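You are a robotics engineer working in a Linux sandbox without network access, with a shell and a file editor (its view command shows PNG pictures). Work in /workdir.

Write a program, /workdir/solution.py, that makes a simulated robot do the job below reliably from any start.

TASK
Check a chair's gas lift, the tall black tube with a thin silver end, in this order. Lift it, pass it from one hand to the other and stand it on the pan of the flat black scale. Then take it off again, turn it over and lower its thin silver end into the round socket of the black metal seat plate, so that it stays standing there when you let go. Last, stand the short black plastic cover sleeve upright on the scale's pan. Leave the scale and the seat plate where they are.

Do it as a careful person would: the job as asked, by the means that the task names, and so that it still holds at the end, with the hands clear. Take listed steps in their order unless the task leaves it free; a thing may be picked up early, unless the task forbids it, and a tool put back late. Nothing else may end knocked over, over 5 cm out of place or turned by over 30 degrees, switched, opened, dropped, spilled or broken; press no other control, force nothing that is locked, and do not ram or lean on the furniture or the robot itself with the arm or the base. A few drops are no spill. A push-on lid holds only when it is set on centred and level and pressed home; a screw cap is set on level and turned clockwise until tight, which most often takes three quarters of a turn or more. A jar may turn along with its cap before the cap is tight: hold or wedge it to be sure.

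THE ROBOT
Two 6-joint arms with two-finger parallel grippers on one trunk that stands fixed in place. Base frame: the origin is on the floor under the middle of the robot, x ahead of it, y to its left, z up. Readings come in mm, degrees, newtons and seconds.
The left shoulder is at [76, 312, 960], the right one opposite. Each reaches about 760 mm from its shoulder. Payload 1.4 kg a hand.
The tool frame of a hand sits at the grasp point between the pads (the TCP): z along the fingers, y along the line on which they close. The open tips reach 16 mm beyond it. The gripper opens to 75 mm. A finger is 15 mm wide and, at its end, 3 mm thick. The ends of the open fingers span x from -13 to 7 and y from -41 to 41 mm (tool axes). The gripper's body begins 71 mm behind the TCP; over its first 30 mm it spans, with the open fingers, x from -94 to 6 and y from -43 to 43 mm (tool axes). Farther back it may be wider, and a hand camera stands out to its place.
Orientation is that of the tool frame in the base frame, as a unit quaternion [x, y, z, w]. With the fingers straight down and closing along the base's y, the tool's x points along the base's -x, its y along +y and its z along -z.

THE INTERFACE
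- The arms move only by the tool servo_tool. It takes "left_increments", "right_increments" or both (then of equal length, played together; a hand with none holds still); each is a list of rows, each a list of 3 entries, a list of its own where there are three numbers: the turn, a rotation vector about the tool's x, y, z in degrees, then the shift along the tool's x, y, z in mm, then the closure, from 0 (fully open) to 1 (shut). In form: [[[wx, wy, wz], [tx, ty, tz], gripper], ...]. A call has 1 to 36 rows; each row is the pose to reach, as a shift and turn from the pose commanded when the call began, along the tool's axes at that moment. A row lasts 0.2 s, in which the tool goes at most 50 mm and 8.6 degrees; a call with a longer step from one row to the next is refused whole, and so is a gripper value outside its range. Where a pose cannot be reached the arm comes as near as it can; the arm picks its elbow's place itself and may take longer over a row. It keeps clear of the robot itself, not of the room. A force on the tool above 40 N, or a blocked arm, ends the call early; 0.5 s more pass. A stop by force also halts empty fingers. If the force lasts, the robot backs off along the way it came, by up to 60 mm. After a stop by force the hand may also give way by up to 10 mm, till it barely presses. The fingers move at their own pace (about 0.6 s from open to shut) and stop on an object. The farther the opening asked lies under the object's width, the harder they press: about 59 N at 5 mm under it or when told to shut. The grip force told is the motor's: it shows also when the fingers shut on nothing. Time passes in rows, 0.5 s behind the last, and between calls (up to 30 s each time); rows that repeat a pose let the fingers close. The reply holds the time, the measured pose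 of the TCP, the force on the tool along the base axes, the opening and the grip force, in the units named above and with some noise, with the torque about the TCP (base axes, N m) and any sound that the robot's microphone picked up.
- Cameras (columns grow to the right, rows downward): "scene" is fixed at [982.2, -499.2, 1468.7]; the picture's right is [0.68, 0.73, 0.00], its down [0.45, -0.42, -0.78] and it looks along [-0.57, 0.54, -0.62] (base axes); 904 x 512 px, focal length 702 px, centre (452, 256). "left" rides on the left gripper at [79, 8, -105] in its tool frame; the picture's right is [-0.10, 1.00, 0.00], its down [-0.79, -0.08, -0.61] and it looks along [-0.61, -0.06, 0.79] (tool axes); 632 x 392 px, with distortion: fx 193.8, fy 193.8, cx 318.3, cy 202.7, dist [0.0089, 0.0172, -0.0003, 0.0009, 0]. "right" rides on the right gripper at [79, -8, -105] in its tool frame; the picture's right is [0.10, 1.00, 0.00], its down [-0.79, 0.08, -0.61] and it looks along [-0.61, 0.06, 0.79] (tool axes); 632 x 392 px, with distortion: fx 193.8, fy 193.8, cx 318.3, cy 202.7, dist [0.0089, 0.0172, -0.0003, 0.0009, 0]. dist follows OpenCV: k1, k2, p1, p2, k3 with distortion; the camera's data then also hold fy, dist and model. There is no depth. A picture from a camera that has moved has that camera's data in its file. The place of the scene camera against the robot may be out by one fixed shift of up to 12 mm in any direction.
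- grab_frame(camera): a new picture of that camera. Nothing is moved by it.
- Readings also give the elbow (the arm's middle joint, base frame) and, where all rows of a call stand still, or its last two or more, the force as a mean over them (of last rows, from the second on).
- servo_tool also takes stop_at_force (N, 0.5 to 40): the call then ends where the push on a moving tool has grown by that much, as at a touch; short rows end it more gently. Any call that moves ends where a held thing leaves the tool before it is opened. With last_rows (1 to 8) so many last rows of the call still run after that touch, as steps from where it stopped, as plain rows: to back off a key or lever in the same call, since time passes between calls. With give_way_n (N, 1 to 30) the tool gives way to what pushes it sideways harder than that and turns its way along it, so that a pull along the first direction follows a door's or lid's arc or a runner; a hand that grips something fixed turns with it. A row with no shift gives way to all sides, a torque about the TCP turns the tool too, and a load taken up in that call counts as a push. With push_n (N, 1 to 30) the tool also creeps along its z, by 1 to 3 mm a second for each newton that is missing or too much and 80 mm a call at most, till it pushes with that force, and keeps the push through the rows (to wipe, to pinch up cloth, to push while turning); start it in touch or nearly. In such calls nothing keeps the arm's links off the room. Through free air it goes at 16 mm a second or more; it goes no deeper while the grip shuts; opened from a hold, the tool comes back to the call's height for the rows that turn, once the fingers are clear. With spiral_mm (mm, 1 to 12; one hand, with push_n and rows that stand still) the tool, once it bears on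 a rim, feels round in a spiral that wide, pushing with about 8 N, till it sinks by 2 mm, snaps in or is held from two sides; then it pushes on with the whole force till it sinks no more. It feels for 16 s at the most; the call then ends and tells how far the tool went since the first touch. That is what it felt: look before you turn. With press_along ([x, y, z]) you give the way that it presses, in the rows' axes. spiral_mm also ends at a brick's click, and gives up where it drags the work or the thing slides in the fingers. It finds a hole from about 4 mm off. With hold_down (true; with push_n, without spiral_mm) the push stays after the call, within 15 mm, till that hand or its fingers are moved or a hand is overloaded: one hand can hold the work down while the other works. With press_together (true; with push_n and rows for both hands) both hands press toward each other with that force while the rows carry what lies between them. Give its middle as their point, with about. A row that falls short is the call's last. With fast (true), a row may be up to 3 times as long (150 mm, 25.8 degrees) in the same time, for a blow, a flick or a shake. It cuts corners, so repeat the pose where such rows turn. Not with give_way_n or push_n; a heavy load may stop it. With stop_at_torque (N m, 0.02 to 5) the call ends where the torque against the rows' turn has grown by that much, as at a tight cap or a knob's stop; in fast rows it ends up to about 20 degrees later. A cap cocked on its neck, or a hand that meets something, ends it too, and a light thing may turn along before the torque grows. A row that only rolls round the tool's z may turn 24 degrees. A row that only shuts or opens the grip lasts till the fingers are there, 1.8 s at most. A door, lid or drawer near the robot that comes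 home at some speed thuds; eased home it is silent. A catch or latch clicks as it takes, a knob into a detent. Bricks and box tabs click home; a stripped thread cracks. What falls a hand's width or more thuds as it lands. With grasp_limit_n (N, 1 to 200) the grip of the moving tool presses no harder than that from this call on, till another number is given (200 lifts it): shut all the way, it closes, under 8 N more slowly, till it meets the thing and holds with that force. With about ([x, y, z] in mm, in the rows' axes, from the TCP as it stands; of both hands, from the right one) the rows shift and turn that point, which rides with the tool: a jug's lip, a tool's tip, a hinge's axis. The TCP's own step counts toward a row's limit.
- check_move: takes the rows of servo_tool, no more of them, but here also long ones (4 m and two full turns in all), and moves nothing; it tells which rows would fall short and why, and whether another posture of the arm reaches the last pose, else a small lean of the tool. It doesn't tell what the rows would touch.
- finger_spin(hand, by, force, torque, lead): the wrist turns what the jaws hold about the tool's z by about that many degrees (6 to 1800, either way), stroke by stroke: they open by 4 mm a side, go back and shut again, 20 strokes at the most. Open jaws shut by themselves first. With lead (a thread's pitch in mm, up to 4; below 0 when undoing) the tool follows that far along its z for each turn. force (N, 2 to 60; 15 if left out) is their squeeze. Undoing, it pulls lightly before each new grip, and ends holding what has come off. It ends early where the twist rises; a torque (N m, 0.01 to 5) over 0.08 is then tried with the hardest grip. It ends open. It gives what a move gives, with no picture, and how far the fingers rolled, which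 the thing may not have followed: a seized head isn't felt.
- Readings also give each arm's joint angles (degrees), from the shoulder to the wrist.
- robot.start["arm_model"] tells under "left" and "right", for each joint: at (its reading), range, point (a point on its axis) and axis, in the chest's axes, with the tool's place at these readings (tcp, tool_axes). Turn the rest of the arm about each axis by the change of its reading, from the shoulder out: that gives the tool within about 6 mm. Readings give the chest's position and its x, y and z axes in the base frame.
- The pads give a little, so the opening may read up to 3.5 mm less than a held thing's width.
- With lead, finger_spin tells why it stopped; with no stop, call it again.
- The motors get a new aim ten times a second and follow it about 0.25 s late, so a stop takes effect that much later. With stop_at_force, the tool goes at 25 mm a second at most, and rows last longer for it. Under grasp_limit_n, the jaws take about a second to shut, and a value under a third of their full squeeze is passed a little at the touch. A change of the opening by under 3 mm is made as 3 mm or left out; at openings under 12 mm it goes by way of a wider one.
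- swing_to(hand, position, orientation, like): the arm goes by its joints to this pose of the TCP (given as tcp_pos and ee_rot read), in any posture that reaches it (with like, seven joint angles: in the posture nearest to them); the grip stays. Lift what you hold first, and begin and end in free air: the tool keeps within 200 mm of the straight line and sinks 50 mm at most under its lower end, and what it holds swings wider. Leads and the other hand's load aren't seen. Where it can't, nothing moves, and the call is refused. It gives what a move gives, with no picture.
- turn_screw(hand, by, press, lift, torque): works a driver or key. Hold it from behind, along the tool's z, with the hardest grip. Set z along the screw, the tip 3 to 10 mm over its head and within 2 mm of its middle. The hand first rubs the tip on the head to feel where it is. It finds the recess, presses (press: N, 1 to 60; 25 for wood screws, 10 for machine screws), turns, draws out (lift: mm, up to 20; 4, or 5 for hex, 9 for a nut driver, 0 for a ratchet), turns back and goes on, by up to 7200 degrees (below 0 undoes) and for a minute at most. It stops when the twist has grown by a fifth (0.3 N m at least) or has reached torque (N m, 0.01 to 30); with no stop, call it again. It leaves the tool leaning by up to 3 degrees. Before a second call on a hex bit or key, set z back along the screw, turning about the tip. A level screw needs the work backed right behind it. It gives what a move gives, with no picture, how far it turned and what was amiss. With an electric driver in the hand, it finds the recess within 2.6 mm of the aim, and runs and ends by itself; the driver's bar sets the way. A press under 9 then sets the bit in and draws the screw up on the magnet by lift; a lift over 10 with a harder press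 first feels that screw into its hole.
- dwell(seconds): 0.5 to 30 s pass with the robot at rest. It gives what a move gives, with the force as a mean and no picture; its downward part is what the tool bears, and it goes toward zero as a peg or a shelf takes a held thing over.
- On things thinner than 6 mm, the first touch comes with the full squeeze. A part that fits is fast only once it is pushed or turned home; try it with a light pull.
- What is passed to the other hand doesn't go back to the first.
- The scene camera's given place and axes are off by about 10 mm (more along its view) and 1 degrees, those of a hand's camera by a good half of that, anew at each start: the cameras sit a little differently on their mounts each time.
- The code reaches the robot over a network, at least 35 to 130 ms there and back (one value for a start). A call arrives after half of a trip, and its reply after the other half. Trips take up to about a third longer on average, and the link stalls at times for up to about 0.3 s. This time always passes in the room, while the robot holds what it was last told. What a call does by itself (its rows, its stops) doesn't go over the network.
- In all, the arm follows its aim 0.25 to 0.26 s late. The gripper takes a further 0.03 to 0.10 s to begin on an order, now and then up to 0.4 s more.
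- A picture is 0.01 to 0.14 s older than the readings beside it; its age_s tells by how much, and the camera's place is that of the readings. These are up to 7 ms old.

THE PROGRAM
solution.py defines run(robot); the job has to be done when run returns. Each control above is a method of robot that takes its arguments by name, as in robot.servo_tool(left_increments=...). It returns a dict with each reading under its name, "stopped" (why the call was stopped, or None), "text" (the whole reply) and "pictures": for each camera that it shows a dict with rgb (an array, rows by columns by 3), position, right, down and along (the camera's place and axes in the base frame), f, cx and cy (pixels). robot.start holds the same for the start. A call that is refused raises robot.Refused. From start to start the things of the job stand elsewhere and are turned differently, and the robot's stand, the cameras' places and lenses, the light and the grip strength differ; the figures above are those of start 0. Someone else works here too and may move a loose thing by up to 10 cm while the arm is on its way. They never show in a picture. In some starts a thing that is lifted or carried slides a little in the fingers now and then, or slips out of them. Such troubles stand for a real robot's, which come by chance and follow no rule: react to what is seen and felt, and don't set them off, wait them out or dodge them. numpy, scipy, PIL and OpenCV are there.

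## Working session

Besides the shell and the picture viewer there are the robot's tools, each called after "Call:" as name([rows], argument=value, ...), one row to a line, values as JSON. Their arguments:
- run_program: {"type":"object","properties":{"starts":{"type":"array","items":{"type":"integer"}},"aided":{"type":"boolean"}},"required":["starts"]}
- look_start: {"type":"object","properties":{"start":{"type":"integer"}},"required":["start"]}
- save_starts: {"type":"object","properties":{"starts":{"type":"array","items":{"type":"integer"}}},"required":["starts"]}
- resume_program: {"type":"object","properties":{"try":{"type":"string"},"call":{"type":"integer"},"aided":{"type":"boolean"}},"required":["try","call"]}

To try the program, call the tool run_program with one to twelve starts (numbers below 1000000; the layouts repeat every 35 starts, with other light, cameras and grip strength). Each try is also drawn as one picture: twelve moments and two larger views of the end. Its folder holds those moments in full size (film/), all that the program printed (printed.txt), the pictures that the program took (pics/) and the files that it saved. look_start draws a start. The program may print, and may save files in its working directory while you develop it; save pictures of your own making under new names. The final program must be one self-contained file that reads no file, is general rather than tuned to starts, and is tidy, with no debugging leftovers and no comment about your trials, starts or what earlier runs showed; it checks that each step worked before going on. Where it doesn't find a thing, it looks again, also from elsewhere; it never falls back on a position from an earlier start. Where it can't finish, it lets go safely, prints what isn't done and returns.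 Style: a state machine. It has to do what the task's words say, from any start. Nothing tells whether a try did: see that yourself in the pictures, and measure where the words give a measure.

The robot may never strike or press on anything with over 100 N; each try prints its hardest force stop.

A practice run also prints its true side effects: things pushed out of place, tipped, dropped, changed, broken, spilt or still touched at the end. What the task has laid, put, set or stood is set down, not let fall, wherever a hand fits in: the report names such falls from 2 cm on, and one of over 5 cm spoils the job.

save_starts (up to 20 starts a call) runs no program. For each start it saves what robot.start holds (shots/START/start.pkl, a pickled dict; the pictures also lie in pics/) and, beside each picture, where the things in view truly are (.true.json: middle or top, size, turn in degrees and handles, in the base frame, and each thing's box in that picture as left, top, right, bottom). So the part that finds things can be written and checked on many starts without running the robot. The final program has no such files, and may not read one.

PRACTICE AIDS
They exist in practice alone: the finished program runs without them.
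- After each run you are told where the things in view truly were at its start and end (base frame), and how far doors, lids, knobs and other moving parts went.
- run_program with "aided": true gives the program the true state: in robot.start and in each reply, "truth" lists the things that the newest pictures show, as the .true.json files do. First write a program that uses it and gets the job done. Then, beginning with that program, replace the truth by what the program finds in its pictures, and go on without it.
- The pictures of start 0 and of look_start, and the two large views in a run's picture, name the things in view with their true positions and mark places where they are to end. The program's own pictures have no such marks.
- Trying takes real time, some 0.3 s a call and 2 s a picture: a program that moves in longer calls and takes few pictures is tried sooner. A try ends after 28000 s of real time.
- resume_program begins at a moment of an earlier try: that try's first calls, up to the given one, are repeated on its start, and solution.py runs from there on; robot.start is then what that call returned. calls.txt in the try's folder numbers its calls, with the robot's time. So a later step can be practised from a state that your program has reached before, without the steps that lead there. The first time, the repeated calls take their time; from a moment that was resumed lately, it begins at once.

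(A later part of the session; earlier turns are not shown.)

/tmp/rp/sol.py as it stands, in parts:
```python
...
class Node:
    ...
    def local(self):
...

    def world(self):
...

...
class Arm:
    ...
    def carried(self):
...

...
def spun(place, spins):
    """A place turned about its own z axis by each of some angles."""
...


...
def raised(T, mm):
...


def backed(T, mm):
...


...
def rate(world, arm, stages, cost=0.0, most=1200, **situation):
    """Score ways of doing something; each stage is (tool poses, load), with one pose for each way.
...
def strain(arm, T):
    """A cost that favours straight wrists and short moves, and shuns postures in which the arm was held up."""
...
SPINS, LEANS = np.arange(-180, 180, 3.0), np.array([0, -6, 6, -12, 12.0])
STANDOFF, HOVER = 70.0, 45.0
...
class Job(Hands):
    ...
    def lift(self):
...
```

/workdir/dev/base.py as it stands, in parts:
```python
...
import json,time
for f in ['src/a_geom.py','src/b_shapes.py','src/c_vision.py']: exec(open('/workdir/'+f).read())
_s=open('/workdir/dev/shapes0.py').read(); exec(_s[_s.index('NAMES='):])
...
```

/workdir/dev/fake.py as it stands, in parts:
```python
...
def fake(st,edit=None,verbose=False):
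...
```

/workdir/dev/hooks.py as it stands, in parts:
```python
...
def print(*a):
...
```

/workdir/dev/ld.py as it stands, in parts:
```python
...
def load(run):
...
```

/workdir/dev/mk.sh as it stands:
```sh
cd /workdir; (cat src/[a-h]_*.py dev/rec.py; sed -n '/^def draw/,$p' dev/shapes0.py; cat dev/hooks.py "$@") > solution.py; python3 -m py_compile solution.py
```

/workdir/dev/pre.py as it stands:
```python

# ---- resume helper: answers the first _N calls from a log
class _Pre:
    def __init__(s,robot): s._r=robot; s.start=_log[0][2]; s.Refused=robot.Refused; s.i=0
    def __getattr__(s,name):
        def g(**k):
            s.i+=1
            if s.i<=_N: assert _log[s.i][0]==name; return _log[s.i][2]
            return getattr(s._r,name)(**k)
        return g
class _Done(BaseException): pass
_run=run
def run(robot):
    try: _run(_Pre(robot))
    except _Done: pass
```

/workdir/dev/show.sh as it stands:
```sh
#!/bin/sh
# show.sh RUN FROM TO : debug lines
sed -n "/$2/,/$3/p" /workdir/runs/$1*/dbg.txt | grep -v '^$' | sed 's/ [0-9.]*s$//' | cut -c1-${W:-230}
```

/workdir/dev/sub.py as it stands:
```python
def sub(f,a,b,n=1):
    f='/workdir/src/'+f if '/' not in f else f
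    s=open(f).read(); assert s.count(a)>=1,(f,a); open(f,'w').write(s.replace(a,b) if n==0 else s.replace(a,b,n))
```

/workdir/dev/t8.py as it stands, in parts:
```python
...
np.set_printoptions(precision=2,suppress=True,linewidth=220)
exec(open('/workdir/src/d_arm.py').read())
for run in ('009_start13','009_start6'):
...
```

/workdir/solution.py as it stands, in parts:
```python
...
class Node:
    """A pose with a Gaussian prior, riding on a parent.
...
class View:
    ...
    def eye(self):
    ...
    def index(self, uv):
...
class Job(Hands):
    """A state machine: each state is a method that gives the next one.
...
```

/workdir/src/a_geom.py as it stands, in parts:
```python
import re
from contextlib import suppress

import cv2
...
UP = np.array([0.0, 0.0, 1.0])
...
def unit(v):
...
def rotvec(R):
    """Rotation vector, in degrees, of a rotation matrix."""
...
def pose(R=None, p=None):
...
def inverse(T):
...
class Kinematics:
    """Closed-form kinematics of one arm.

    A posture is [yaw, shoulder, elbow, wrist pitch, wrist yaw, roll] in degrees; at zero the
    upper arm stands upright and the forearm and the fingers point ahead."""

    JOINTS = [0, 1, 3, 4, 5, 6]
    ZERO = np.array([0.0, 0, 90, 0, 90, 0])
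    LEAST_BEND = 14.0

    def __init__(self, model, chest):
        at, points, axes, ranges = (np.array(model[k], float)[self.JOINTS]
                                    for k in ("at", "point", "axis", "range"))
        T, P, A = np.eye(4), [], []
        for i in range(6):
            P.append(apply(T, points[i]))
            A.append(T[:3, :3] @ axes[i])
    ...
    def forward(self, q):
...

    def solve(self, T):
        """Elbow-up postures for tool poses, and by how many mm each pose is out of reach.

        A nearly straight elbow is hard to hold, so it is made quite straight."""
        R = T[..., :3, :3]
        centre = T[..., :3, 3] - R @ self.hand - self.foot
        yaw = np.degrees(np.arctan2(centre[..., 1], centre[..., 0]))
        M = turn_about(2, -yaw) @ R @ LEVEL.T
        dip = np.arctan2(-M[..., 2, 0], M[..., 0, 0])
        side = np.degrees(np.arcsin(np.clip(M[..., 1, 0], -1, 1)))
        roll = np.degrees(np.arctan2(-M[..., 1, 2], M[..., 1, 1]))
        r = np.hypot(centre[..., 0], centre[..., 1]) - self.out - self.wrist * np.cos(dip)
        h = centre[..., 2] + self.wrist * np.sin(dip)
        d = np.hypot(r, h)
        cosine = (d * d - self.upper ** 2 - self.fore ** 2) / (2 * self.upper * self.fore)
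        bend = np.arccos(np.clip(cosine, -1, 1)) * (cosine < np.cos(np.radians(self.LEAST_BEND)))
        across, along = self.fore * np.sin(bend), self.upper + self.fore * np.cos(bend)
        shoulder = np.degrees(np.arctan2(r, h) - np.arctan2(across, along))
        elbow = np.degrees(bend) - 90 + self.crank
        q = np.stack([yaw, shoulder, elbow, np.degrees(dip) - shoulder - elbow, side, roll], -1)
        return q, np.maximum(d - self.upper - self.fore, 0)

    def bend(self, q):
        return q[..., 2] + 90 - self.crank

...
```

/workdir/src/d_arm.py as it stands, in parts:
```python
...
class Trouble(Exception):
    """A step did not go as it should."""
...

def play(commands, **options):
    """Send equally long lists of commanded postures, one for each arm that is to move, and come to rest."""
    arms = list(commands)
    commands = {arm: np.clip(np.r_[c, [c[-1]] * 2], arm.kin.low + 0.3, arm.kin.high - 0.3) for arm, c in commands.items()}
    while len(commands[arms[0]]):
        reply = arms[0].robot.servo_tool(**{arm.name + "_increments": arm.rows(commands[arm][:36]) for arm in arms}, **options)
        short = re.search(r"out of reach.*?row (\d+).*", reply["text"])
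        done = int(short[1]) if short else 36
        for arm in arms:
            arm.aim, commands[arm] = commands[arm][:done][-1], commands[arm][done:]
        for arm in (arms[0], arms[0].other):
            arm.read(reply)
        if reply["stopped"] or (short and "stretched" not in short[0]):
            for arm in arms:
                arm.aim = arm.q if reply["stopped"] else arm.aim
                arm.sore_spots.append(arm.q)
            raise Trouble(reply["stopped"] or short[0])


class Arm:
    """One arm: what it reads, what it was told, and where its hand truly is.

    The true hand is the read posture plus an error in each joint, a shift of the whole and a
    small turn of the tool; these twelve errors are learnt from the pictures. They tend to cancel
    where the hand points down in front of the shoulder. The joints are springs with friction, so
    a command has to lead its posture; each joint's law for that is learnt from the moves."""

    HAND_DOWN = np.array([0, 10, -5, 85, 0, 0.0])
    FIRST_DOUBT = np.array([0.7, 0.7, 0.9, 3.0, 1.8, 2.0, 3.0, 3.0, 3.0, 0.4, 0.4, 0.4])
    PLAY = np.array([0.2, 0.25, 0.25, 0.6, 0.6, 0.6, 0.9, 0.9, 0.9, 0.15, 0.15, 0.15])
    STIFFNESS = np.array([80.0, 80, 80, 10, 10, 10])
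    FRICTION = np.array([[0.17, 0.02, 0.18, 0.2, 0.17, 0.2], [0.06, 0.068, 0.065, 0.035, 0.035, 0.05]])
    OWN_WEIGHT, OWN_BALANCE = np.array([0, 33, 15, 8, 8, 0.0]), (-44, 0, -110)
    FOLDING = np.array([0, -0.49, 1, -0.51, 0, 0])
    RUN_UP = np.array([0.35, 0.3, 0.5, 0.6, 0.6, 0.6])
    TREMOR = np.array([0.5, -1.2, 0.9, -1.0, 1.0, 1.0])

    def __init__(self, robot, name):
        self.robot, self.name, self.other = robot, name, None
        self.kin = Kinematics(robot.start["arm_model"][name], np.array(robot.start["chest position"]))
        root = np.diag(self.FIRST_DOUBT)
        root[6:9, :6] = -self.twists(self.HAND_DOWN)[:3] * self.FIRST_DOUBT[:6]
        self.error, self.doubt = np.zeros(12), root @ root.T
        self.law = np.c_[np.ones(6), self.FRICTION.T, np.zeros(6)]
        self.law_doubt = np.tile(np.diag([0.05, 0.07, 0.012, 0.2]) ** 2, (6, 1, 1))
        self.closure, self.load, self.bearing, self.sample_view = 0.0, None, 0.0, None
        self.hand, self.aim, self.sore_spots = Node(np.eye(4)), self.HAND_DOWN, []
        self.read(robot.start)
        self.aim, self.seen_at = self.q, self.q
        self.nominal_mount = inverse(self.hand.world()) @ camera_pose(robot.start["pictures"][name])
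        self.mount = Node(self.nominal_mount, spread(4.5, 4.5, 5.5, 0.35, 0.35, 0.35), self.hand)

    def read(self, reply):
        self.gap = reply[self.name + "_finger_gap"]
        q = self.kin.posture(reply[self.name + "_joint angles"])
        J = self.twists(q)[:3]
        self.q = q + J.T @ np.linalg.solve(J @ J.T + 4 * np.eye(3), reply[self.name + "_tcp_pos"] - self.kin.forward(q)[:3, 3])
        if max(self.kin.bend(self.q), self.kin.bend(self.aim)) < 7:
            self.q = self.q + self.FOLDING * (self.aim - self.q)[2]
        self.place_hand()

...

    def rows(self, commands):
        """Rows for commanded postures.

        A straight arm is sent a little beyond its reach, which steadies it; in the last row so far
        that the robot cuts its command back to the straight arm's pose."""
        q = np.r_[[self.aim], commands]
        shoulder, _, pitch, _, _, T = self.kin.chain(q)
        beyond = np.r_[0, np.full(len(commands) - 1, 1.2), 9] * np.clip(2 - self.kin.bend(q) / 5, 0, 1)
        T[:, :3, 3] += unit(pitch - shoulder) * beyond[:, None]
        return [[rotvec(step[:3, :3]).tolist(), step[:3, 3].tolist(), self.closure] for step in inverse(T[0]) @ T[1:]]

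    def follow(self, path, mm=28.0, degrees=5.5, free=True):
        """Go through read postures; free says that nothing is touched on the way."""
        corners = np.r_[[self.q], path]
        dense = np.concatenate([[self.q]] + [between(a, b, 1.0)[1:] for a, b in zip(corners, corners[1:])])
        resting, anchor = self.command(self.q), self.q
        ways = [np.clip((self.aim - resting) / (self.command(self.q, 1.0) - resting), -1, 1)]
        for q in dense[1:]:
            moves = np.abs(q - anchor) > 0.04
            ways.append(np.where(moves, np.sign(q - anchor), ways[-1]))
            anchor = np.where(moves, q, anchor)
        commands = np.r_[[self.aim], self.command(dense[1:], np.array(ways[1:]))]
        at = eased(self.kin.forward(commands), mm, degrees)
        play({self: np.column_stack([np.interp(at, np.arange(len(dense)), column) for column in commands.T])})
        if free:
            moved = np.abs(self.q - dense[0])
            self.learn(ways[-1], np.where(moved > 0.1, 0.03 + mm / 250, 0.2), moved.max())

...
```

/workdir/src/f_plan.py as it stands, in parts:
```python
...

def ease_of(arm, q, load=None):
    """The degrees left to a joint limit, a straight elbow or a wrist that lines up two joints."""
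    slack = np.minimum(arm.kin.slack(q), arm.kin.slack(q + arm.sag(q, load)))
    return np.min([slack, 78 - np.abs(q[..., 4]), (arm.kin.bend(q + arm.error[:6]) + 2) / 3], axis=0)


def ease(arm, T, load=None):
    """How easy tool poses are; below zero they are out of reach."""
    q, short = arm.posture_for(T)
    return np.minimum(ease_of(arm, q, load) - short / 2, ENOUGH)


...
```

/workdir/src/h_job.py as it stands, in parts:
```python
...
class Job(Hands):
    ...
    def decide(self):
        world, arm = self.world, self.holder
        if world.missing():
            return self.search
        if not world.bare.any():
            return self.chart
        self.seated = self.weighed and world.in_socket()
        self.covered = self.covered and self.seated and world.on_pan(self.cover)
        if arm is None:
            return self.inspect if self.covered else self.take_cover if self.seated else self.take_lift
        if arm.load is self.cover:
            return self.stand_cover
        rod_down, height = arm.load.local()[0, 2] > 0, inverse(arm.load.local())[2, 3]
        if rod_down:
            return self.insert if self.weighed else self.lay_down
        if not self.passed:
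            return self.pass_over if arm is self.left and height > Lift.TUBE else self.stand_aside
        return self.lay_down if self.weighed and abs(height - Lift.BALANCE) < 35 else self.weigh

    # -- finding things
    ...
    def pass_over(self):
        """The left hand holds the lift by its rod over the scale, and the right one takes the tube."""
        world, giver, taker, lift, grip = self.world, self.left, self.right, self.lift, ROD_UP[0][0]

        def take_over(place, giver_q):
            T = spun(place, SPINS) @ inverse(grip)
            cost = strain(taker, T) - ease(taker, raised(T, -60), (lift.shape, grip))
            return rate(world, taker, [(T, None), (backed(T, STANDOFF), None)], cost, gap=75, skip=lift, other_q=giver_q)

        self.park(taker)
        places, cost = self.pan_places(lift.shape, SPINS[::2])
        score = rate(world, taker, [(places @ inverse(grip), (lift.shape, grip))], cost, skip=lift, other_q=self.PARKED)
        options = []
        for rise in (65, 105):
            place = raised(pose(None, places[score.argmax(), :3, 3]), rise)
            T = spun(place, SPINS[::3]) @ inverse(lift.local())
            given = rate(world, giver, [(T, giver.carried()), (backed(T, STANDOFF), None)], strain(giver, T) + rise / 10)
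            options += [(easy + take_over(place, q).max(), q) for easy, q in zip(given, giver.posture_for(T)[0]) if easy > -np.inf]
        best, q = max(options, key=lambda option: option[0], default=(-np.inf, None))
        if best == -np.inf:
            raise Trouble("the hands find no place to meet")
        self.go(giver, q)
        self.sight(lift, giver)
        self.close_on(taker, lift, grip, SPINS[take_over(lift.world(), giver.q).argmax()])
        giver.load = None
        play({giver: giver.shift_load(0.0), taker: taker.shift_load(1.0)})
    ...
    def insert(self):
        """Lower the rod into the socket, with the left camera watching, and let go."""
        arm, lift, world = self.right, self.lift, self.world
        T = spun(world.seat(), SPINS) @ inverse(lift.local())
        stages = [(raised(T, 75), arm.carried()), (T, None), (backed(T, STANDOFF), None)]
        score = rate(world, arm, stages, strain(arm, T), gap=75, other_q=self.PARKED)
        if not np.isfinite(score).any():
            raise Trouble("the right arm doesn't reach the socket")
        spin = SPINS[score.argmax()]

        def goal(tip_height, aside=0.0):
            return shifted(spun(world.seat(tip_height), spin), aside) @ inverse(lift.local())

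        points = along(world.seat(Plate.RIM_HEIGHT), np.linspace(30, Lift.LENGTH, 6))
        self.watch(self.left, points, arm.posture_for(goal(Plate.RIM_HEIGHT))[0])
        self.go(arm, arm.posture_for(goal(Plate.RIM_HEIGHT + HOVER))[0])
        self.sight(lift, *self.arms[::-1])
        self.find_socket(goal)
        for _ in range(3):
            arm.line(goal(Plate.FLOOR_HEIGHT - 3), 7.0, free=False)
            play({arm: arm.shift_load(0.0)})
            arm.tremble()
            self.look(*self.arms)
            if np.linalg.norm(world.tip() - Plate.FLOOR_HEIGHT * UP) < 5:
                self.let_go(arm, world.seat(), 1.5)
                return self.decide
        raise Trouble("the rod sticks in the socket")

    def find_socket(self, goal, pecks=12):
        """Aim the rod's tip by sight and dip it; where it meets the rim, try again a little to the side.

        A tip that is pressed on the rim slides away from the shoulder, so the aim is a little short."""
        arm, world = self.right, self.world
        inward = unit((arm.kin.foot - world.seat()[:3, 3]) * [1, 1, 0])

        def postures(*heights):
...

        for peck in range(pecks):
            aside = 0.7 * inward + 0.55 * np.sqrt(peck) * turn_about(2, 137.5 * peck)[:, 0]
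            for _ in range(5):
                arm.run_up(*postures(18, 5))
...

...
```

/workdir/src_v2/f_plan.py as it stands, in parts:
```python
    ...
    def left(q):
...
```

View /tmp/o.png

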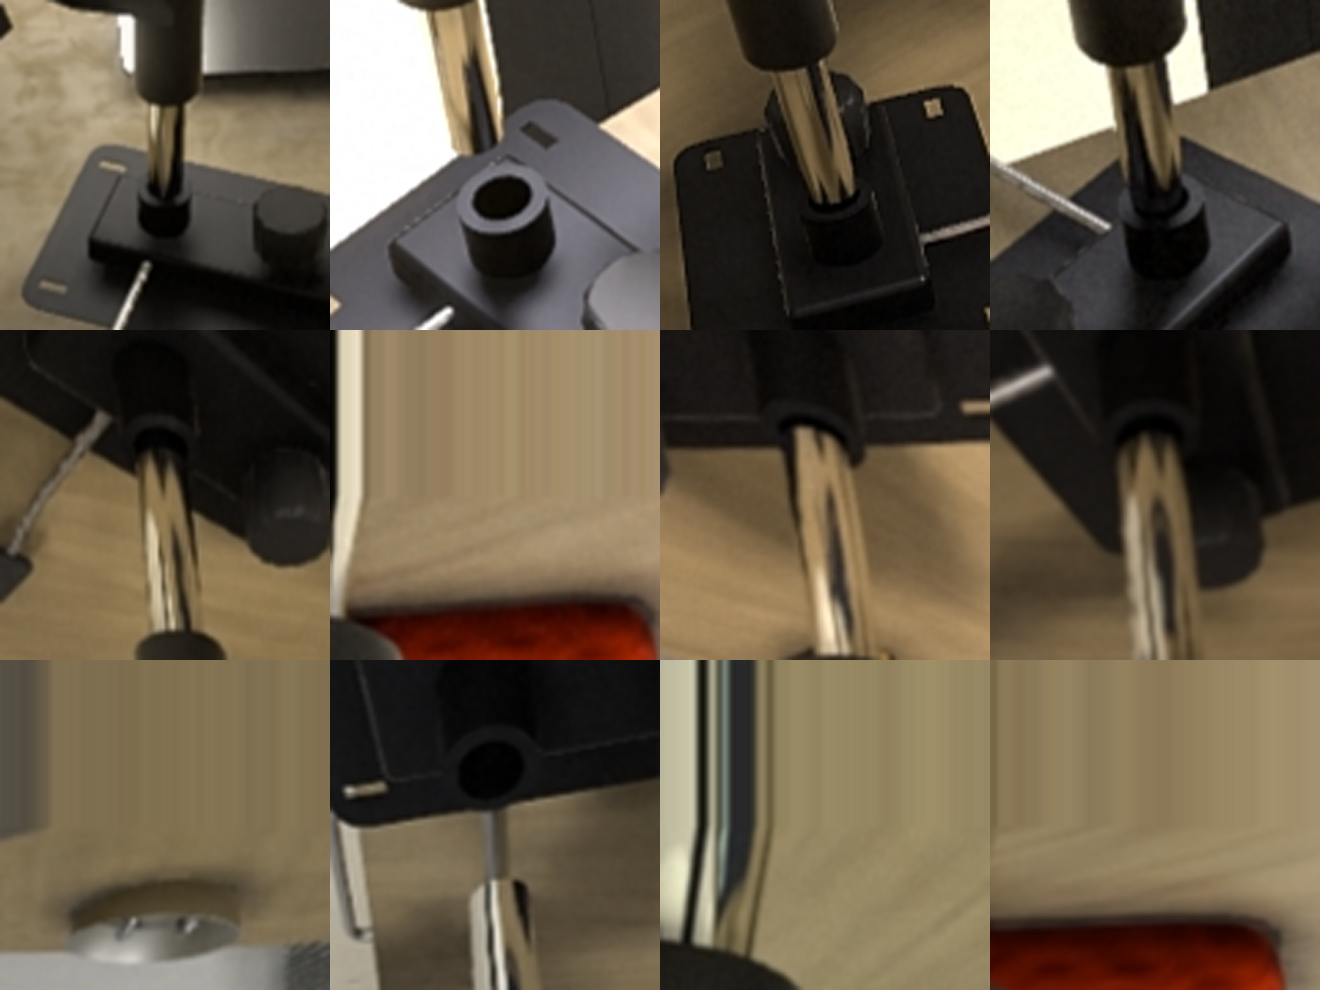

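```bash
cd /workdir && python - <<'E'
import sys; sys.path.insert(0,'dev')
from sub import sub
sub('h_job.py','pecks=12','pecks=24')
sub('h_job.py','0.55 * np.sqrt(peck)','0.7 * np.sqrt(peck)')
sub('h_job.py','''            raise Trouble("the right arm doesn't reach the socket")
''','''            return self.lay_down
''')
s=open('src/d_arm.py').read()
play=s[s.index('def play('):s.index('class Arm:')]
import textwrap
rows=textwrap.dedent(s[s.index('    def rows('):s.index('    def follow(')])
open('dev/exp4.py','w').write("import re\n_log=_pk.load(open('/workdir/runs/017_start0/log.pkl','rb')); _N=290\n"+play+rows+'Arm.rows=rows\nJob.MOST_TROUBLES=4\n')
E
cat runs/017_start0/solution.py dev/pre.py dev/exp4.py > solution.py; sed -n '288,293p' runs/017_start0/calls.txt | cut -c1-120; sed -n '/^def play/,/^class Arm/p' src/d_arm.py | head -5; head -8 src/d_arm.py
```

```text
288 579.7 s servo_tool
289 579.8 s grab_frame
290 579.9 s grab_frame
291 591.9 s servo_tool
292 593.1 s servo_tool
293 599.9 s servo_tool
def play(commands, **options):
    """Send equally long lists of commanded postures, one for each arm that is to move, and come to rest."""
    arms = list(commands)
    commands = {arm: np.clip(np.r_[c, [c[-1]] * 2], arm.kin.low + 0.3, arm.kin.high - 0.3) for arm, c in commands.items()}
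    while len(commands[arms[0]]):


# ---------------------------------------------------------------- the arms

class Trouble(Exception):
    """A step did not go as it should."""
```

Call:
resume_program(try="017_start0", call=290, aided=true)

```text
start 0: the program ran to its end; ended at 763 s after 70 calls; force stops 0; side effects: none; picture: runs/018_start0/film.png
truly, at the start (base frame, mm): gas lift middle [431.0, 230.0, 860.0], turned -27.0 degrees; parts scale pan top [472.0, 40.0, 733.0], turned -90.0 degrees; gas lift socket top [401.0, -255.0, 746.0], turned -82.0 degrees; gas lift cover middle [800.0, 103.0, 746.0], turned 116.0 degrees; parts scale tare button middle [368.0, -15.0, 734.0], slid to -0.0 (shut 0.0, open 2.0); parts scale middle [454.0, 40.0, 724.0], turned -90.0 degrees; seat plate middle [446.0, -248.0, 746.0], turned -82.0 degrees; tilt tension knob middle [497.0, -241.0, 764.0], turned to 0.0 degrees (shut 0.0, open 720.0)
truly, at the end (base frame, mm): gas lift middle [401.0, -254.0, 889.0], turned 120.0 degrees; parts scale pan top [472.0, 40.0, 733.0], turned -90.0 degrees; gas lift socket top [401.0, -254.0, 746.0], turned -82.0 degrees; gas lift cover middle [809.0, 96.0, 746.0], turned 117.0 degrees; height lever middle [426.0, -434.0, 746.0], turned to -0.0 degrees (shut 0.0, open 6.0)
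truly, parts that move: parts scale tare button slides from 0 (shut) to 2 (open) mm: -0 at the start, -0 to -0 on the way, -0 at the end; tilt tension knob turns from 0 (shut) to 720 (open) degrees: 0 at the start, 0 to 0 on the way, 0 at the end; height lever turns from 0 (shut) to 6 (open) degrees: -0 at the start, -0 to -0 on the way, -0 at the end; inner sleeve of the cover slides from 0 (shut) to 46 (open) mm: -0 at the start, -0 to -0 on the way, -0 at the end; middle sleeve of the cover slides from 0 (shut) to 46 (open) mm: -0 at the start, -0 to -0 on the way, -0 at the end; driver bit turns from 0 (shut) to 360 (open) degrees: -0 at the start, -0 to -0 on the way, -0 at the end; direction slide slides from 0 (shut) to 12 (open) mm: 0 at the start, 0 to 0 on the way, 0 at the end; driver trigger slides from 0 (shut) to 7 (open) mm: -0 at the start, -0 to -0 on the way, -0 at the end
Trouble in take_lift: stopped in row 9 (right hand): the held thing left the tool; the commanded pose is now t
Trouble in take_cover: the left fingers didn't close on the cover sleeve
Trouble in recover: the cover sleeve has been moved
Trouble in take_cover: the left hand is held up
Trouble in take_cover: the left fingers didn't close on the cover sleeve
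Not done: standing the cover sleeve on the scale
```

```bash
cd /workdir && W=150 sh dev/show.sh 018_start0 'STATE take_cover' 'STATE give_up' | sed -E 's/se:[^|]*co:/co:/' | head -70; cd dev; python t11.py 018_start0 9 52 left | cut -c1-200
```

```text
STATE take_cover 290 t 579.7
  hold left -57.7 [-29.0 0.0 65.5] dip 15
  hold right -inf None
  292 go r 2 [-42, -15, 0, 85, 0, 0] [2.0 -0.5 -3.8][0.6 0.8 0.2]
  293 go l 2 [-15, 61, -15, -30, 0, 3] [2.2 1.3 2.4][0.2 -0.5 -0.6]
  L295 sl co:96/87 ga:44/- | [801.9 102.4 746.0] t0.0 err [1.9 -0.6 0.0] 0
  296 go l 1 [-15, 68, -16, -35, 0, 3] [0.5 -2.2 1.3][-0.3 0.1 -0.2]
  L298 sl co:94/86 ga:42/- | [801.8 102.4 746.0] t0.0 err [1.8 -0.6 0.0] 0
  299 line l [1.3 1.6 1.1][-0.1 -0.2 0.5]
  L301 sl co:95/71 ga:42/- | [801.8 102.4 746.0] t0.0 err [1.8 -0.6 0.0] 0
  302 line l [0.1 -0.5 0.7][0.1 -0.3 -0.0]
  303 line l [4.6 -0.6 17.0][-0.4 -1.8 -0.1]
  L305 sl co:98/81 ga:42/- | [801.6 102.6 746.0] t0.0 err [1.6 -0.4 0.0] 0
  306 line l [-0.5 -0.4 2.5][-0.2 -0.1 -0.3]
  307 grip l 1.0 0.0
Trouble in take_cover: the left fingers didn't close on the cover sleeve
STATE recover 307 t 651.7
  309 grip l 0.0 74.6
  310 line l [-2.1 0.8 -2.3][-0.0 0.5 -0.0]
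  find cover sleeve 0.77 [810.3 96.1 715.0][0.0 0.0 1.0]
  L313 slr co:94/80/- ga:47/-/89 | [402.9 -254.5 891.0] t179.6 err [1.9 -0.5 2.0] 180 tip [1.2 0.5 31.0]
Trouble in recover: the cover sleeve has been moved
STATE recover 313 t 659.7
  315 line l [-0.0 -0.1 0.4][-0.2 -0.0 0.0]
  L318 slr co:98/88/- ga:48/-/91 | [402.9 -254.5 891.0] t179.6 err [1.9 -0.5 2.0] 180 tip [1.2 0.6 31.0]
STATE take_cover 318 t 666.5
  hold left -66.9 [-32.0 0.0 65.5] dip 15
  hold right -inf None
  319 go l 2 [-14, 68, -17, -34, -4, 4] [-0.2 1.4 2.6][0.2 -0.5 0.1]
  L321 sl co:94/67 ga:46/- | [810.5 95.9 746.0] t0.0 err [1.5 -0.1 0.0] 0
  322 line l [-0.9 -2.9 -0.3][-0.1 -0.1 -0.6]
  323 line l [1.0 1.3 0.4][-0.2 0.2 0.2]
  324 line l [-0.1 -0.6 1.1][0.0 -0.2 0.0]
  325 line l [0.4 1.9 -1.8][0.1 -0.1 -0.1]
  L327 sl co:94/52 ga:46/- | [810.5 95.9 746.0] t0.0 err [1.5 -0.1 0.0] 0
  L329 sl co:94/64 ga:46/- | [810.5 95.9 746.0] t0.0 err [1.5 -0.1 0.0] 0
  330 line l [0.1 0.7 0.0][0.1 0.2 0.1]
  331 line l [4.4 -1.6 15.0][-0.4 -2.1 -0.0]
  L333 sl co:97/84 ga:45/- | [810.4 96.1 746.0] t0.0 err [1.4 0.1 0.0] 0
  334 line l [-2.9 0.0 -11.0][0.2 0.9 0.0]
  335 line l [5.4 -1.3 24.7][-0.5 -1.8 0.1]
  336 line l [-6.8 1.0 -25.6][0.5 2.1 0.1]
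Trouble in take_cover: the left hand is held up
STATE recover 336 t 706.0
  338 line l [-0.5 -4.4 7.4][-0.2 -1.0 -0.2]
  L341 slr co:95/74/- ga:48/-/90 | [402.9 -254.5 891.0] t179.6 err [1.9 -0.5 2.0] 180 tip [1.2 0.6 31.0]
STATE take_cover 341 t 711.9
  hold left -59.9 [-29.0 0.0 65.5] dip 15
  hold right -inf None
  342 go l 2 [-20, 69, -19, -33, 14, 0] [0.5 3.6 -6.7][0.3 1.0 0.0]
  L344 sl co:96/82 ga:47/- | [810.5 96.1 746.0] t0.0 err [1.5 0.1 0.0] 0
  345 line l [-0.8 -0.1 -4.4][0.1 0.4 0.4]
  346 line l [0.7 -0.2 0.1][-0.2 -0.0 0.1]
  L348 sl co:97/59 ga:46/- | [810.6 96.1 746.0] t0.0 err [1.6 0.1 0.0] 0
  349 line l [0.4 0.7 -0.6][0.1 0.2 -0.1]
  350 line l [6.2 -1.7 21.2][-0.8 -2.8 -0.0]
  L352 sl co:97/91 ga:45/- | [810.4 96.2 746.0] t0.0 err [1.4 0.2 0.0] 0
  353 line l [-2.6 0.0 -10.3][0.4 0.6 0.0]
  354 line l [-0.4 1.4 -2.4][0.2 0.3 -0.0]
  355 grip l 1.0 20.7
Trouble in take_cover: the left fingers didn't close on the cover sleeve
STATE give_up 355 t 746.4
crank 13.750034788596674 264.02258410037507 252.17593063595706 [ 44.03   0.   166.33] [-173.  -88.  -88.  -88.  -88. -118.] [148. 118.  85.  88.  88. 118.]
13 23 last    3.1  -47.3   17.9 -138.2 -230.9  -15.6 | q   -9.1  -17.8   27.6   33.6   -2.3    9.1 | tcp  391.7  246.8 1031.6 t 24.6 []
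16 11 last    0.7   -0.6   -0.7   33.4   -2.8   28.9 | q   -8.7  -18.3   38.1   23.1   -3.5    8.8 | tcp  390.1  246.4  988.5 t 28.1 []
19 14 last   -0.1    0.1    0.2   -4.3   -2.1   40.8 | q   -9.1   -9.9   37.9   15.5   -3.4    8.6 | tcp  418.3  239.3  960.4 t 32.2 []
22 12 last   -0.0   -0.4    0.1   -3.1   -5.2   31.0 | q  -10.7   -3.6   37.2    9.4   -2.2    7.4 | tcp  440.1  227.8  942.0 t 35.9 []
25 6 last    0.0    0.0    0.0    0.0    0.0    0.0 | q  -10.8   -3.5   37.1    9.2   -1.9    7.4 | tcp  440.6  227.4  942.1 t 38.7 []
26 9 last   -1.2  -12.5    0.5  -63.4    6.3  -14.7 | q  -10.7   -3.6   37.2    8.9   -1.8    7.4 | tcp  441.9  227.7  943.6 t 41.1 []
27 14 last   -0.1   -1.2    0.0  -45.3    4.5  -30.4 | q  -10.7   -6.3   29.0   19.8   -1.9    7.4 | tcp  441.7  228.0  988.8 t 44.5 []
30 36 last    8.2  -21.1   10.3 -183.2  -79.5  -16.9 | q  -23.3    2.4    0.2   21.0   -2.1   11.6 | tcp  503.2  111.8 1137.0 t 54.3 []
31 19 last   17.8   18.2    0.1   97.7 -111.2   48.4 | q  -30.8   18.0   -7.2   32.4   -7.4   12.2 | tcp  482.0   34.0 1028.4 t 58.7 []
48 9 last    1.4   12.3   -2.0   67.2   -9.3    9.7 | q  -30.9   18.2   -7.2   32.6   -7.4   12.3 | tcp  481.5   33.4 1026.6 t 86.0 []
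49 6 last    0.0    0.0    0.0    0.0    0.0    0.0 | q  -30.6   18.2   -7.2   32.3   -6.1   12.6 | tcp  486.3   38.7 1027.2 t 88.2 []
50 16 last   -1.4    0.5    0.2    6.6   10.0  -73.2 | q  -28.7    7.5   -4.2   39.8   -7.1   13.8 | tcp  448.8   75.7 1072.0 t 92.0 []
```

```bash
cd /workdir/dev; python t11.py 018_start0 299 356 left | cut -c1-215 | sed 's/left hand out of reach, approached as far as the arm can: //; s/the arm is stretched; //'
```

```text
crank 13.750034788596674 264.02258410037507 252.17593063595706 [ 44.03   0.   166.33] [-173.  -88.  -88.  -88.  -88. -118.] [148. 118.  85.  88.  88. 118.]
299 13 last    0.3    0.7    0.5    4.5   -3.5   34.7 | q  -15.0   77.1  -34.1  -26.1    0.1    3.0 | tcp  750.8  117.6  783.5 t 632.9 []
302 15 last    1.1   -2.0    0.1  -18.9   -3.7   -2.7 | q  -15.2   76.9  -33.2  -27.0   -0.4    3.2 | tcp  748.8  114.3  783.1 t 637.0 []
303 15 last   -0.5    2.0   -0.4   18.8   -0.4   46.5 | q  -15.3   96.5  -74.7   -6.6   -0.4    3.1 | tcp  786.5  103.0  790.4 t 640.6 ['row 15 (row 15: the 
306 19 last    1.1   -1.8    0.5  -20.7   -2.3   -9.0 | q  -15.3   88.1  -55.9  -15.4   -1.2    3.1 | tcp  774.1  103.7  777.8 t 645.5 []
307 6 last    0.0    0.0    0.0    0.0    0.0    0.0 | q  -15.4   88.1  -56.0  -15.2   -1.3    3.3 | tcp  773.4  102.3  777.1 t 651.7 []
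308 7 last    0.0    0.0    0.0    0.0    0.0    0.0 | q  -15.4   88.1  -56.0  -15.2   -1.3    3.3 | tcp  773.5  102.2  777.3 t 653.7 []
309 6 last    0.0    0.0    0.0    0.0    0.0    0.0 | q  -15.4   88.1  -56.0  -15.3   -1.2    3.3 | tcp  773.7  102.0  777.9 t 655.9 []
310 16 last    0.0   -0.1   -0.0    1.9    7.0  -71.1 | q  -14.8   66.0  -12.6  -36.1   -1.8    3.3 | tcp  708.8  125.2  793.2 t 659.7 []
314 7 last    0.0    0.0    0.0    0.0    0.0    0.0 | q  -14.8   66.0  -12.6  -36.1   -1.8    3.3 | tcp  708.8  125.5  793.3 t 662.9 []
315 15 last   -0.0    0.1   -0.1    3.6    4.4  -69.6 | q  -13.9   52.6   12.1  -47.4   -2.7    3.3 | tcp  646.2  149.2  811.8 t 666.5 []
319 20 last    0.5    1.6    0.4   13.3    4.1   80.9 | q  -13.7   67.8  -16.5  -34.4   -3.7    4.5 | tcp  720.5  131.3  794.3 t 675.0 []
322 11 last    1.2    0.2   -0.2    1.4   -8.7    2.0 | q  -14.0   68.4  -17.3  -34.1   -4.2    4.2 | tcp  720.3  126.4  791.4 t 678.2 []
323 15 last   -1.2   -1.7   -0.1  -21.4    8.9   -2.1 | q  -13.7   68.4  -17.7  -33.4   -3.8    3.9 | tcp  722.1  130.6  792.1 t 681.9 []
324 10 last    0.3   -0.1    0.7    3.1   -4.1   -1.2 | q  -13.9   68.3  -17.2  -34.1   -3.7    4.2 | tcp  720.9  128.8  792.9 t 684.4 []
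325 15 last    0.1    1.9   -0.5   19.6   -3.8   39.0 | q  -14.1   78.9  -37.1  -24.7   -3.6    4.2 | tcp  755.0  117.7  780.2 t 688.0 []
330 11 last    0.2   -1.3   -0.0   -4.8   -5.5    1.5 | q  -14.6   79.0  -37.4  -25.0   -3.2    3.9 | tcp  754.9  112.4  781.9 t 691.8 []
331 13 last    0.1   -0.2    0.1   -1.5   -2.8   38.5 | q  -15.1   96.3  -73.4   -8.7   -2.9    3.9 | tcp  786.0   98.8  788.8 t 695.0 ['row 13 (row 13: the 
334 14 last    0.4    0.4    0.0   -6.5   -0.6    7.5 | q  -15.2   97.2  -73.4   -6.9   -2.9    3.8 | tcp  780.1   99.0  771.6 t 698.9 ['row 14 (row 14: the 
335 14 last   -0.3   -2.2    0.5  -24.7    4.7    7.9 | q  -15.1   94.9  -74.6   -6.3   -2.9    3.8 | tcp  788.4   97.5  807.2 t 702.3 ['row 14 (row 14: the 
336 15 last    0.1    1.3   -0.1   18.6   -0.7    9.7 | q  -15.2   97.8  -72.5   -7.3   -2.8    3.8 | tcp  776.1  100.1  757.0 t 706.0 ['row 15 (row 15: the 
337 7 last    0.0    0.0    0.0   -1.2    0.5    8.9 | q  -15.1   97.0  -73.2   -9.5   -2.9    3.8 | tcp  784.9   98.5  782.1 t 707.9 ['row 7 (row 7: the arm
338 17 last   -0.3   -2.8    0.1  -13.6    6.3  -65.0 | q  -14.6   68.7  -17.4  -38.0   -3.6    4.0 | tcp  725.3  118.8  804.2 t 711.9 []
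342 21 last  -12.8    6.7   -2.6   35.1  -19.0   -6.2 | q  -19.4   69.7  -19.4  -31.8   14.0   -0.3 | tcp  714.2  112.6  784.1 t 720.5 []
345 15 last    1.7   -3.1   -1.0  -27.8   -7.3   -2.2 | q  -19.8   69.6  -19.4  -32.7   13.6   -0.8 | tcp  714.4  105.5  788.3 t 724.6 []
346 15 last   -0.1    1.5    0.7   15.8    4.3   39.1 | q  -19.0   79.7  -39.3  -23.2   12.6   -0.6 | tcp  750.7   99.3  783.2 t 728.2 []
349 9 last    0.6   -0.2    0.3   -0.9    3.0    1.8 | q  -18.5   80.0  -40.1  -22.8   11.4   -0.0 | tcp  753.3  102.8  782.8 t 731.1 []
350 12 last   -0.1   -0.7   -0.2   -4.5   -3.0   35.7 | q  -18.1   96.0  -74.1   -7.9   11.1    0.1 | tcp  784.5   96.7  797.1 t 734.1 ['row 12 (row 12: the 
353 16 last   -0.8   -1.4   -0.7  -17.2   -6.0    6.8 | q  -18.4   98.4  -77.3   -5.5   11.9   -0.0 | tcp  780.1   96.8  782.9 t 738.4 ['row 16 (row 16: the 
354 18 last    0.4   -2.0   -0.5  -28.4    2.0    8.2 | q  -18.2   96.8  -75.5   -5.9   11.6   -0.0 | tcp  782.3   98.1  790.8 t 742.6 ['row 18 (row 18: the 
355 6 last    0.0    0.0    0.0   -1.3   -1.8    8.7 | q  -18.2   93.0  -68.9   -9.4   11.4   -0.2 | tcp  782.7   96.8  798.3 t 746.4 ['row 6 (row 6: the arm
```

```bash
cd /workdir && python - <<'E'
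import sys; sys.path.insert(0,'dev')
from sub import sub
s=open('src/d_arm.py').read()
old=s[s.index('    def rows('):s.index('    def follow(')]
sub('d_arm.py',old,'''    def rows(self, commands):
        steps = inverse(self.kin.forward(self.aim)) @ self.kin.forward(commands)
        return [[rotvec(step[:3, :3]).tolist(), step[:3, 3].tolist(), self.closure] for step in steps]

''')
sub('d_arm.py','''        if max(self.kin.bend(self.q), self.kin.bend(self.aim)) < 7:
            self.q = self.q + self.FOLDING * (self.aim - self.q)[2]
''','')
sub('d_arm.py','''    FOLDING = np.array([0, -0.49, 1, -0.51, 0, 0])
''','')
sub('d_arm.py','''        self.hand, self.aim, self.sore_spots = Node(np.eye(4)), self.HAND_DOWN, []
''','''        self.hand, self.sore_spots = Node(np.eye(4)), []
''')
sub('d_arm.py','''        if reply["stopped"] or (short and "stretched" not in short[0]):''','''        if reply["stopped"] or short:''')
sub('a_geom.py','''        A nearly straight elbow is hard to hold, so it is made quite straight."""''','''        A straight elbow is hard to hold, so it keeps a least bend."""''')
sub('a_geom.py','''np.clip(cosine, -1, 1)) * (cosine < np.cos(np.radians(self.LEAST_BEND)))''','''np.clip(cosine, -1, np.cos(np.radians(self.LEAST_BEND))))''')
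sub('a_geom.py','np.maximum(d - self.upper - self.fore, 0)','np.maximum(d - np.hypot(across, along), 0)')
sub('a_geom.py','LEAST_BEND = 14.0','LEAST_BEND = 12.0')
sub('f_plan.py','(arm.kin.bend(q + arm.error[:6]) + 2) / 3]','(arm.kin.bend(q + arm.error[:6]) - 9.5) / 2.5]')
s=open('src/d_arm.py').read(); a=open('src/a_geom.py').read(); f=open('src/f_plan.py').read()
import textwrap
play=s[s.index('def play('):s.index('class Arm:')]
rows=textwrap.dedent(s[s.index('    def rows('):s.index('    def follow(')])
solve=textwrap.dedent(a[a.index('    def solve('):a.index('    def bend(')])
eo=f[f.index('def ease_of('):f.index('def ease(')]
open('dev/exp4.py','w').write("import re\n_log=_pk.load(open('/workdir/runs/017_start0/log.pkl','rb')); _N=290\n"+play+rows+solve+eo.replace('def ease_of','def _ease_of')+'''Arm.rows=rows
Job.MOST_TROUBLES=4
_tc=Job.take_cover
def take_cover(J):
    Kinematics.solve=solve; Kinematics.LEAST_BEND=12.; globals()['ease_of']=_ease_of
    return _tc(J)
Job.take_cover=take_cover
''')
E
cat runs/017_start0/solution.py dev/pre.py dev/exp4.py > solution.py
```

```text
(no output)
```

Call:
resume_program(try="017_start0", call=290, aided=false)

```text
start 0: the program ran to its end; ended at 690 s after 36 calls; force stops 0; side effects: none; picture: runs/019_start0/film.png
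truly, at the start (base frame, mm): gas lift middle [431.0, 230.0, 860.0], turned -27.0 degrees; parts scale pan top [472.0, 40.0, 733.0], turned -90.0 degrees; gas lift socket top [401.0, -255.0, 746.0], turned -82.0 degrees; gas lift cover middle [800.0, 103.0, 746.0], turned 116.0 degrees; parts scale tare button middle [368.0, -15.0, 734.0], slid to -0.0 (shut 0.0, open 2.0); parts scale middle [454.0, 40.0, 724.0], turned -90.0 degrees; seat plate middle [446.0, -248.0, 746.0], turned -82.0 degrees; tilt tension knob middle [497.0, -241.0, 764.0], turned to 0.0 degrees (shut 0.0, open 720.0)
truly, at the end (base frame, mm): gas lift middle [401.0, -254.0, 889.0], turned 120.0 degrees; parts scale pan top [472.0, 40.0, 733.0], turned -90.0 degrees; gas lift socket top [401.0, -254.0, 746.0], turned -82.0 degrees; gas lift cover middle [812.0, 99.0, 746.0], turned 130.0 degrees; height lever middle [426.0, -434.0, 746.0], turned to -0.0 degrees (shut 0.0, open 6.0)
truly, parts that move: parts scale tare button slides from 0 (shut) to 2 (open) mm: -0 at the start, -0 to -0 on the way, -0 at the end; tilt tension knob turns from 0 (shut) to 720 (open) degrees: 0 at the start, 0 to 0 on the way, 0 at the end; height lever turns from 0 (shut) to 6 (open) degrees: -0 at the start, -0 to -0 on the way, -0 at the end; inner sleeve of the cover slides from 0 (shut) to 46 (open) mm: -0 at the start, -0 to -0 on the way, -0 at the end; middle sleeve of the cover slides from 0 (shut) to 46 (open) mm: -0 at the start, -0 to -0 on the way, -0 at the end
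Trouble in take_lift: stopped in row 9 (right hand): the held thing left the tool; the commanded pose is now t
Trouble in take_cover: the left fingers didn't close on the cover sleeve
Trouble in recover: the cover sleeve has been moved
Trouble in take_cover: no hand reaches the cover sleeve
Trouble in take_cover: no hand reaches the cover sleeve
Not done: standing the cover sleeve on the scale
```

```bash
cd /workdir && W=150 sh dev/show.sh 019_start0 'STATE take_cover' 'STATE give_up' | sed -E 's/se:[^|]*co:/co:/' | head -60
```

```text
STATE take_cover 290 t 579.7
  hold left -66.2 [-32.0 0.0 65.5] dip 15
  hold right -inf None
  292 go r 2 [-42, -15, 0, 85, 0, 0] [2.2 -0.3 -4.0][0.7 0.8 0.2]
  293 go l 2 [-15, 60, -13, -30, 0, 3] [2.2 1.4 1.7][0.1 0.1 -0.5]
  L295 sl co:95/87 ga:44/- | [801.9 102.4 746.0] t0.0
  296 go l 1 [-15, 67, -14, -35, 0, 3] [1.5 -1.5 3.3][-0.2 -0.6 -0.2]
  L298 sl co:94/89 ga:43/- | [801.8 102.4 746.0] t0.0
  299 line l [1.1 1.2 1.2][-0.1 -0.5 0.2]
  L301 sl co:95/71 ga:43/- | [801.8 102.4 746.0] t0.0
  302 line l [-0.6 -0.9 -1.2][-0.0 0.1 -0.3]
  303 line l [0.6 -0.4 0.5][0.0 0.3 -0.1]
  L305 sl co:98/65 ga:43/- | [801.8 102.4 746.0] t0.0
  306 grip l 1.0 0.0
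Trouble in take_cover: the left fingers didn't close on the cover sleeve
STATE recover 306 t 647.6
  308 grip l 0.0 74.6
  309 line l [0.4 1.6 0.2][-0.0 0.1 0.4]
  find cover sleeve 0.77 [814.0 98.2 715.0][0.0 0.0 1.0]
  L312 slr co:95/84/- ga:47/-/89 | [402.9 -254.5 891.0] t179.6 tip [1.3 0.4 31.0]
Trouble in recover: the cover sleeve has been moved
STATE recover 312 t 655.8
  314 line l [-0.6 0.3 -1.0][-0.2 0.1 0.0]
  L317 slr co:98/86/- ga:48/-/90 | [402.8 -254.5 891.0] t179.6 tip [1.1 0.6 31.0]
STATE take_cover 317 t 662.6
  hold left -inf None
  hold right -inf None
Trouble in take_cover: no hand reaches the cover sleeve
STATE recover 317 t 662.6
  L321 slr co:98/87/- ga:48/-/90 | [402.8 -254.5 891.0] t179.6 tip [1.1 0.7 31.0]
STATE take_cover 321 t 668.7
  hold left -inf None
  hold right -inf None
Trouble in take_cover: no hand reaches the cover sleeve
STATE give_up 321 t 668.7
```

```bash
cd /workdir && sh dev/mk.sh && cd dev && timeout 550 python fake.py 0 9 23 19 2 2>&1 | tail -12 | cut -c1-200
```

```text
0 l:235/40/6 e43 | r:128/18/-2 e39 | @472,40 e39 c0 | r:128/18/-2 e39 | @513,-474 e24 | r:112/-11/-2 e18 | @401,-254 e15 | l:66/15/-19 e2 | @472,40 e18 c0 7s
9 l:235/40/6 e32 | r:128/18/-2 e35 | @542,-10 e37 c0 | r:128/18/-2 e37 | @492,-494 e18 | r:112/-18/-2 e19 | @435,-271 e22 | l:66/15/-26 e1 | @542,-10 e25 c0 7s
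23 l:235/40/6 e35 | r:128/18/-2 e40 | @508,-31 e37 c0 | r:128/18/-2 e37 | @400,-444 e20 | r:112/-18/-2 e17 | @596,-268 e39 | l:61/18/-15 e1 | @508,-31 e28 c0 6s
19 l:235/40/6 e31 | TROUBLE pass_over the hands find no place to meet 0s
2 l:235/40/6 e34 | r:128/18/-2 e42 | @458,11 e35 c0 | r:128/18/-2 e35 | @361,-670 e23 | r:112/-18/-2 e18 | @478,-269 e27 | r:56/21/-15 e3 | @458,19 e25 c8 7s
```

```bash
cd /workdir/dev && cat fake.py
```

```text
"""A kinematic stand-in for the robot, to exercise planning and the state machine without pictures."""
from base import *
import sys,io
for f in sorted(glob.glob('/workdir/src/[d-h]_*.py')): exec(open(f).read())
def play(commands,**o):
    for a,c in commands.items():
        a.aim=c[-1]; q=a.aim.copy()
        for _ in range(3): q=a.aim-(a.command(q)-q)
        a.q=q; a.place_hand()
        if a.load is not None:
            W=a.W; T=a.load.world(); sh=a.load.shape
            if T[2,2]<-.9: low=W.tip()[2]-31
            else: P,pt=levelled(sh,T); low=pt[2]-(0 if upright(T) else sh.RADIUS)-TABLE-18*(W.beside(Scale,pt[None])[0]<0)
            if low<0: a.q=a.posture_for(raised(a.hand.world(),-low))[0]; a.place_hand()
        a.gap=75 if not a.closure else a.want
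class FakeRobot:
    class Refused(Exception): pass
    def __init__(s,st): s.start=start(st)
def fake(st,edit=None,verbose=False):
    J=Job(FakeRobot(st)); W=J.world; T=truth(st)
    if edit: edit(T)
    for k in T: W.rest(SH[k],T[k],.5)
    log=[]
    for a in J.arms: a.W=W; a.learn=lambda *x:None; a.law[:,1:3]=1e-3; a.sample_view=W.view(a.name,J.robot.start['pictures'][a.name])
    W.views={c:W.view(c,J.robot.start['pictures'][c]) for c in ('scene','right','left')}
    W.look=lambda *c:[]; W.confirms=lambda *a:True; W.shown=lambda *a:1
    def chart():
        c=W.cells; ok=(c[:,0]>270)&(c[:,0]<900)&(c[:,1]>-750)&(c[:,1]<350)&(W.beside(Scale,c)>10)&(W.beside(Plate,c)>15)&~((c[:,0]>720)&(c[:,1]<-550))
        W.bare=ok.reshape(W.bare.shape); W.room=10*cv2.distanceTransform(np.pad(W.bare.astype(np.uint8),1),cv2.DIST_L2,5)-5; return J.decide
    J.chart=chart; J.survey=J.decide
    co=J.close_on
    def close_on(arm,body,grip,spin):
        arm.want=2*(14 if inverse(grip)[2,3]>191 else body.shape.RADIUS); co(arm,body,grip,spin)
        G=inverse(grip); log.append(f'{arm.name[0]}:{G[2,3]:.0f}/{-np.degrees(np.arcsin(G[2,2])):.0f}/{G[0,3]:.0f} e{ease_of(arm,arm.q):.0f}')
    J.close_on=close_on
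    lg=J.let_go
    def let_go(arm,T,mm): log.append(f'@{T[0,3]:.0f},{T[1,3]:.0f} e{ease_of(arm,arm.q):.0f}'+(f' c{np.linalg.norm(apply(inverse(W.things[Scale].world()),T[:3,3])[:2]-[0,18]):.0f}' if abs(T[2,3]-733)<1 else '')); return lg(arm,T,mm)
    J.let_go=let_go
    state=J.decide; t0=time.time(); n=0
    while state is not None and n<40:
        n+=1
        if verbose and state.__name__!='decide': log.append(state.__name__)
        try: state=state()
        except Trouble as e: log.append(f'TROUBLE {state.__name__} {e}'); break
    return J,' | '.join(log)+f' {time.time()-t0:.0f}s'
if __name__=='__main__':
    for st in map(int,sys.argv[1:]): print(st,fake(st)[1],flush=True)
```

```bash
cd /workdir/dev && cat > t15.py <<'E'
from fake import *
import traceback
np.set_printoptions(precision=1,suppress=True)
po=Job.pass_over
def p(J):
    try: return po(J)
    except Trouble as e:
        L=[f.f_locals for f,_ in traceback.walk_tb(e.__traceback__)][-1]
        print('scale',J.world.things[Scale].world()[:3,3],'score max',L['score'].max(),L['places'][L['score'].argmax(),:3,3],'given',np.isfinite(L['given']).sum(),'options',len(L['options']), J.left.q, J.lift.world()[:3,3])
        raise
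Job.pass_over=p
print(fake(19)[1])
E
python t15.py; (python fake.py $(seq 1 17) > /tmp/f1.txt & python fake.py $(seq 18 34) > /tmp/f2.txt; wait); grep -h TROUBLE /tmp/f1.txt /tmp/f2.txt
```

```text
scale [ 490. -123.  715.] score max 0.0 [ 508. -123.  733.] given 0 options 0 [-21.4  16.5   3.9  20.8  -1.2   1. ] [512.3 119.9 758.1]
l:235/40/6 e31 | TROUBLE p the hands find no place to meet 0s
19 l:235/40/6 e31 | TROUBLE pass_over the hands find no place to meet 0s
```

```bash
cd /workdir && python - <<'E'
import sys; sys.path.insert(0,'dev')
from sub import sub
sub('h_job.py','''        options = []
        for rise in (65, 105):
            place = raised(pose(None, places[score.argmax(), :3, 3]), rise)
            T = spun(place, SPINS[::3]) @ inverse(lift.local())
            given = rate(world, giver, [(T, giver.carried()), (backed(T, STANDOFF), None)], strain(giver, T) + rise / 10)
''','''        spot, options = places[score.argmax(), :3, 3], []
        for rise, nearer in ((65, 0), (105, 0), (65, 50), (85, 110)):
            place = pose(None, spot + rise * UP + nearer * unit((giver.kin.foot - spot) * [1, 1, 0]))
            T = spun(place, SPINS[::3]) @ inverse(lift.local())
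            cost = strain(giver, T) + rise / 10 + nearer / 12
            given = rate(world, giver, [(T, giver.carried()), (backed(T, STANDOFF), None)], cost)
''')
sub('h_job.py','"""The left hand holds the lift by its rod over the scale, and the right one takes the tube."""','"""The left hand holds the lift by its rod low over or near the scale, and the right one takes the tube."""')
E
cd dev; (python fake.py $(seq 0 17) > /tmp/f1.txt & python fake.py $(seq 18 34) > /tmp/f2.txt; wait); grep -h TROUBLE /tmp/f1.txt /tmp/f2.txt; cat /tmp/f1.txt /tmp/f2.txt | grep -oE ' e-?[0-9]+' | sort | uniq -c | sort -k2.2n | head -12 | tr '\n' ' '; cd ..; sh dev/mk.sh
```

```text
      1  e10       1  e11       1  e2       1  e6       2  e3       2  e7       2  e8       3  e1       3  e13       3  e9       4  e14       4  e15 
```

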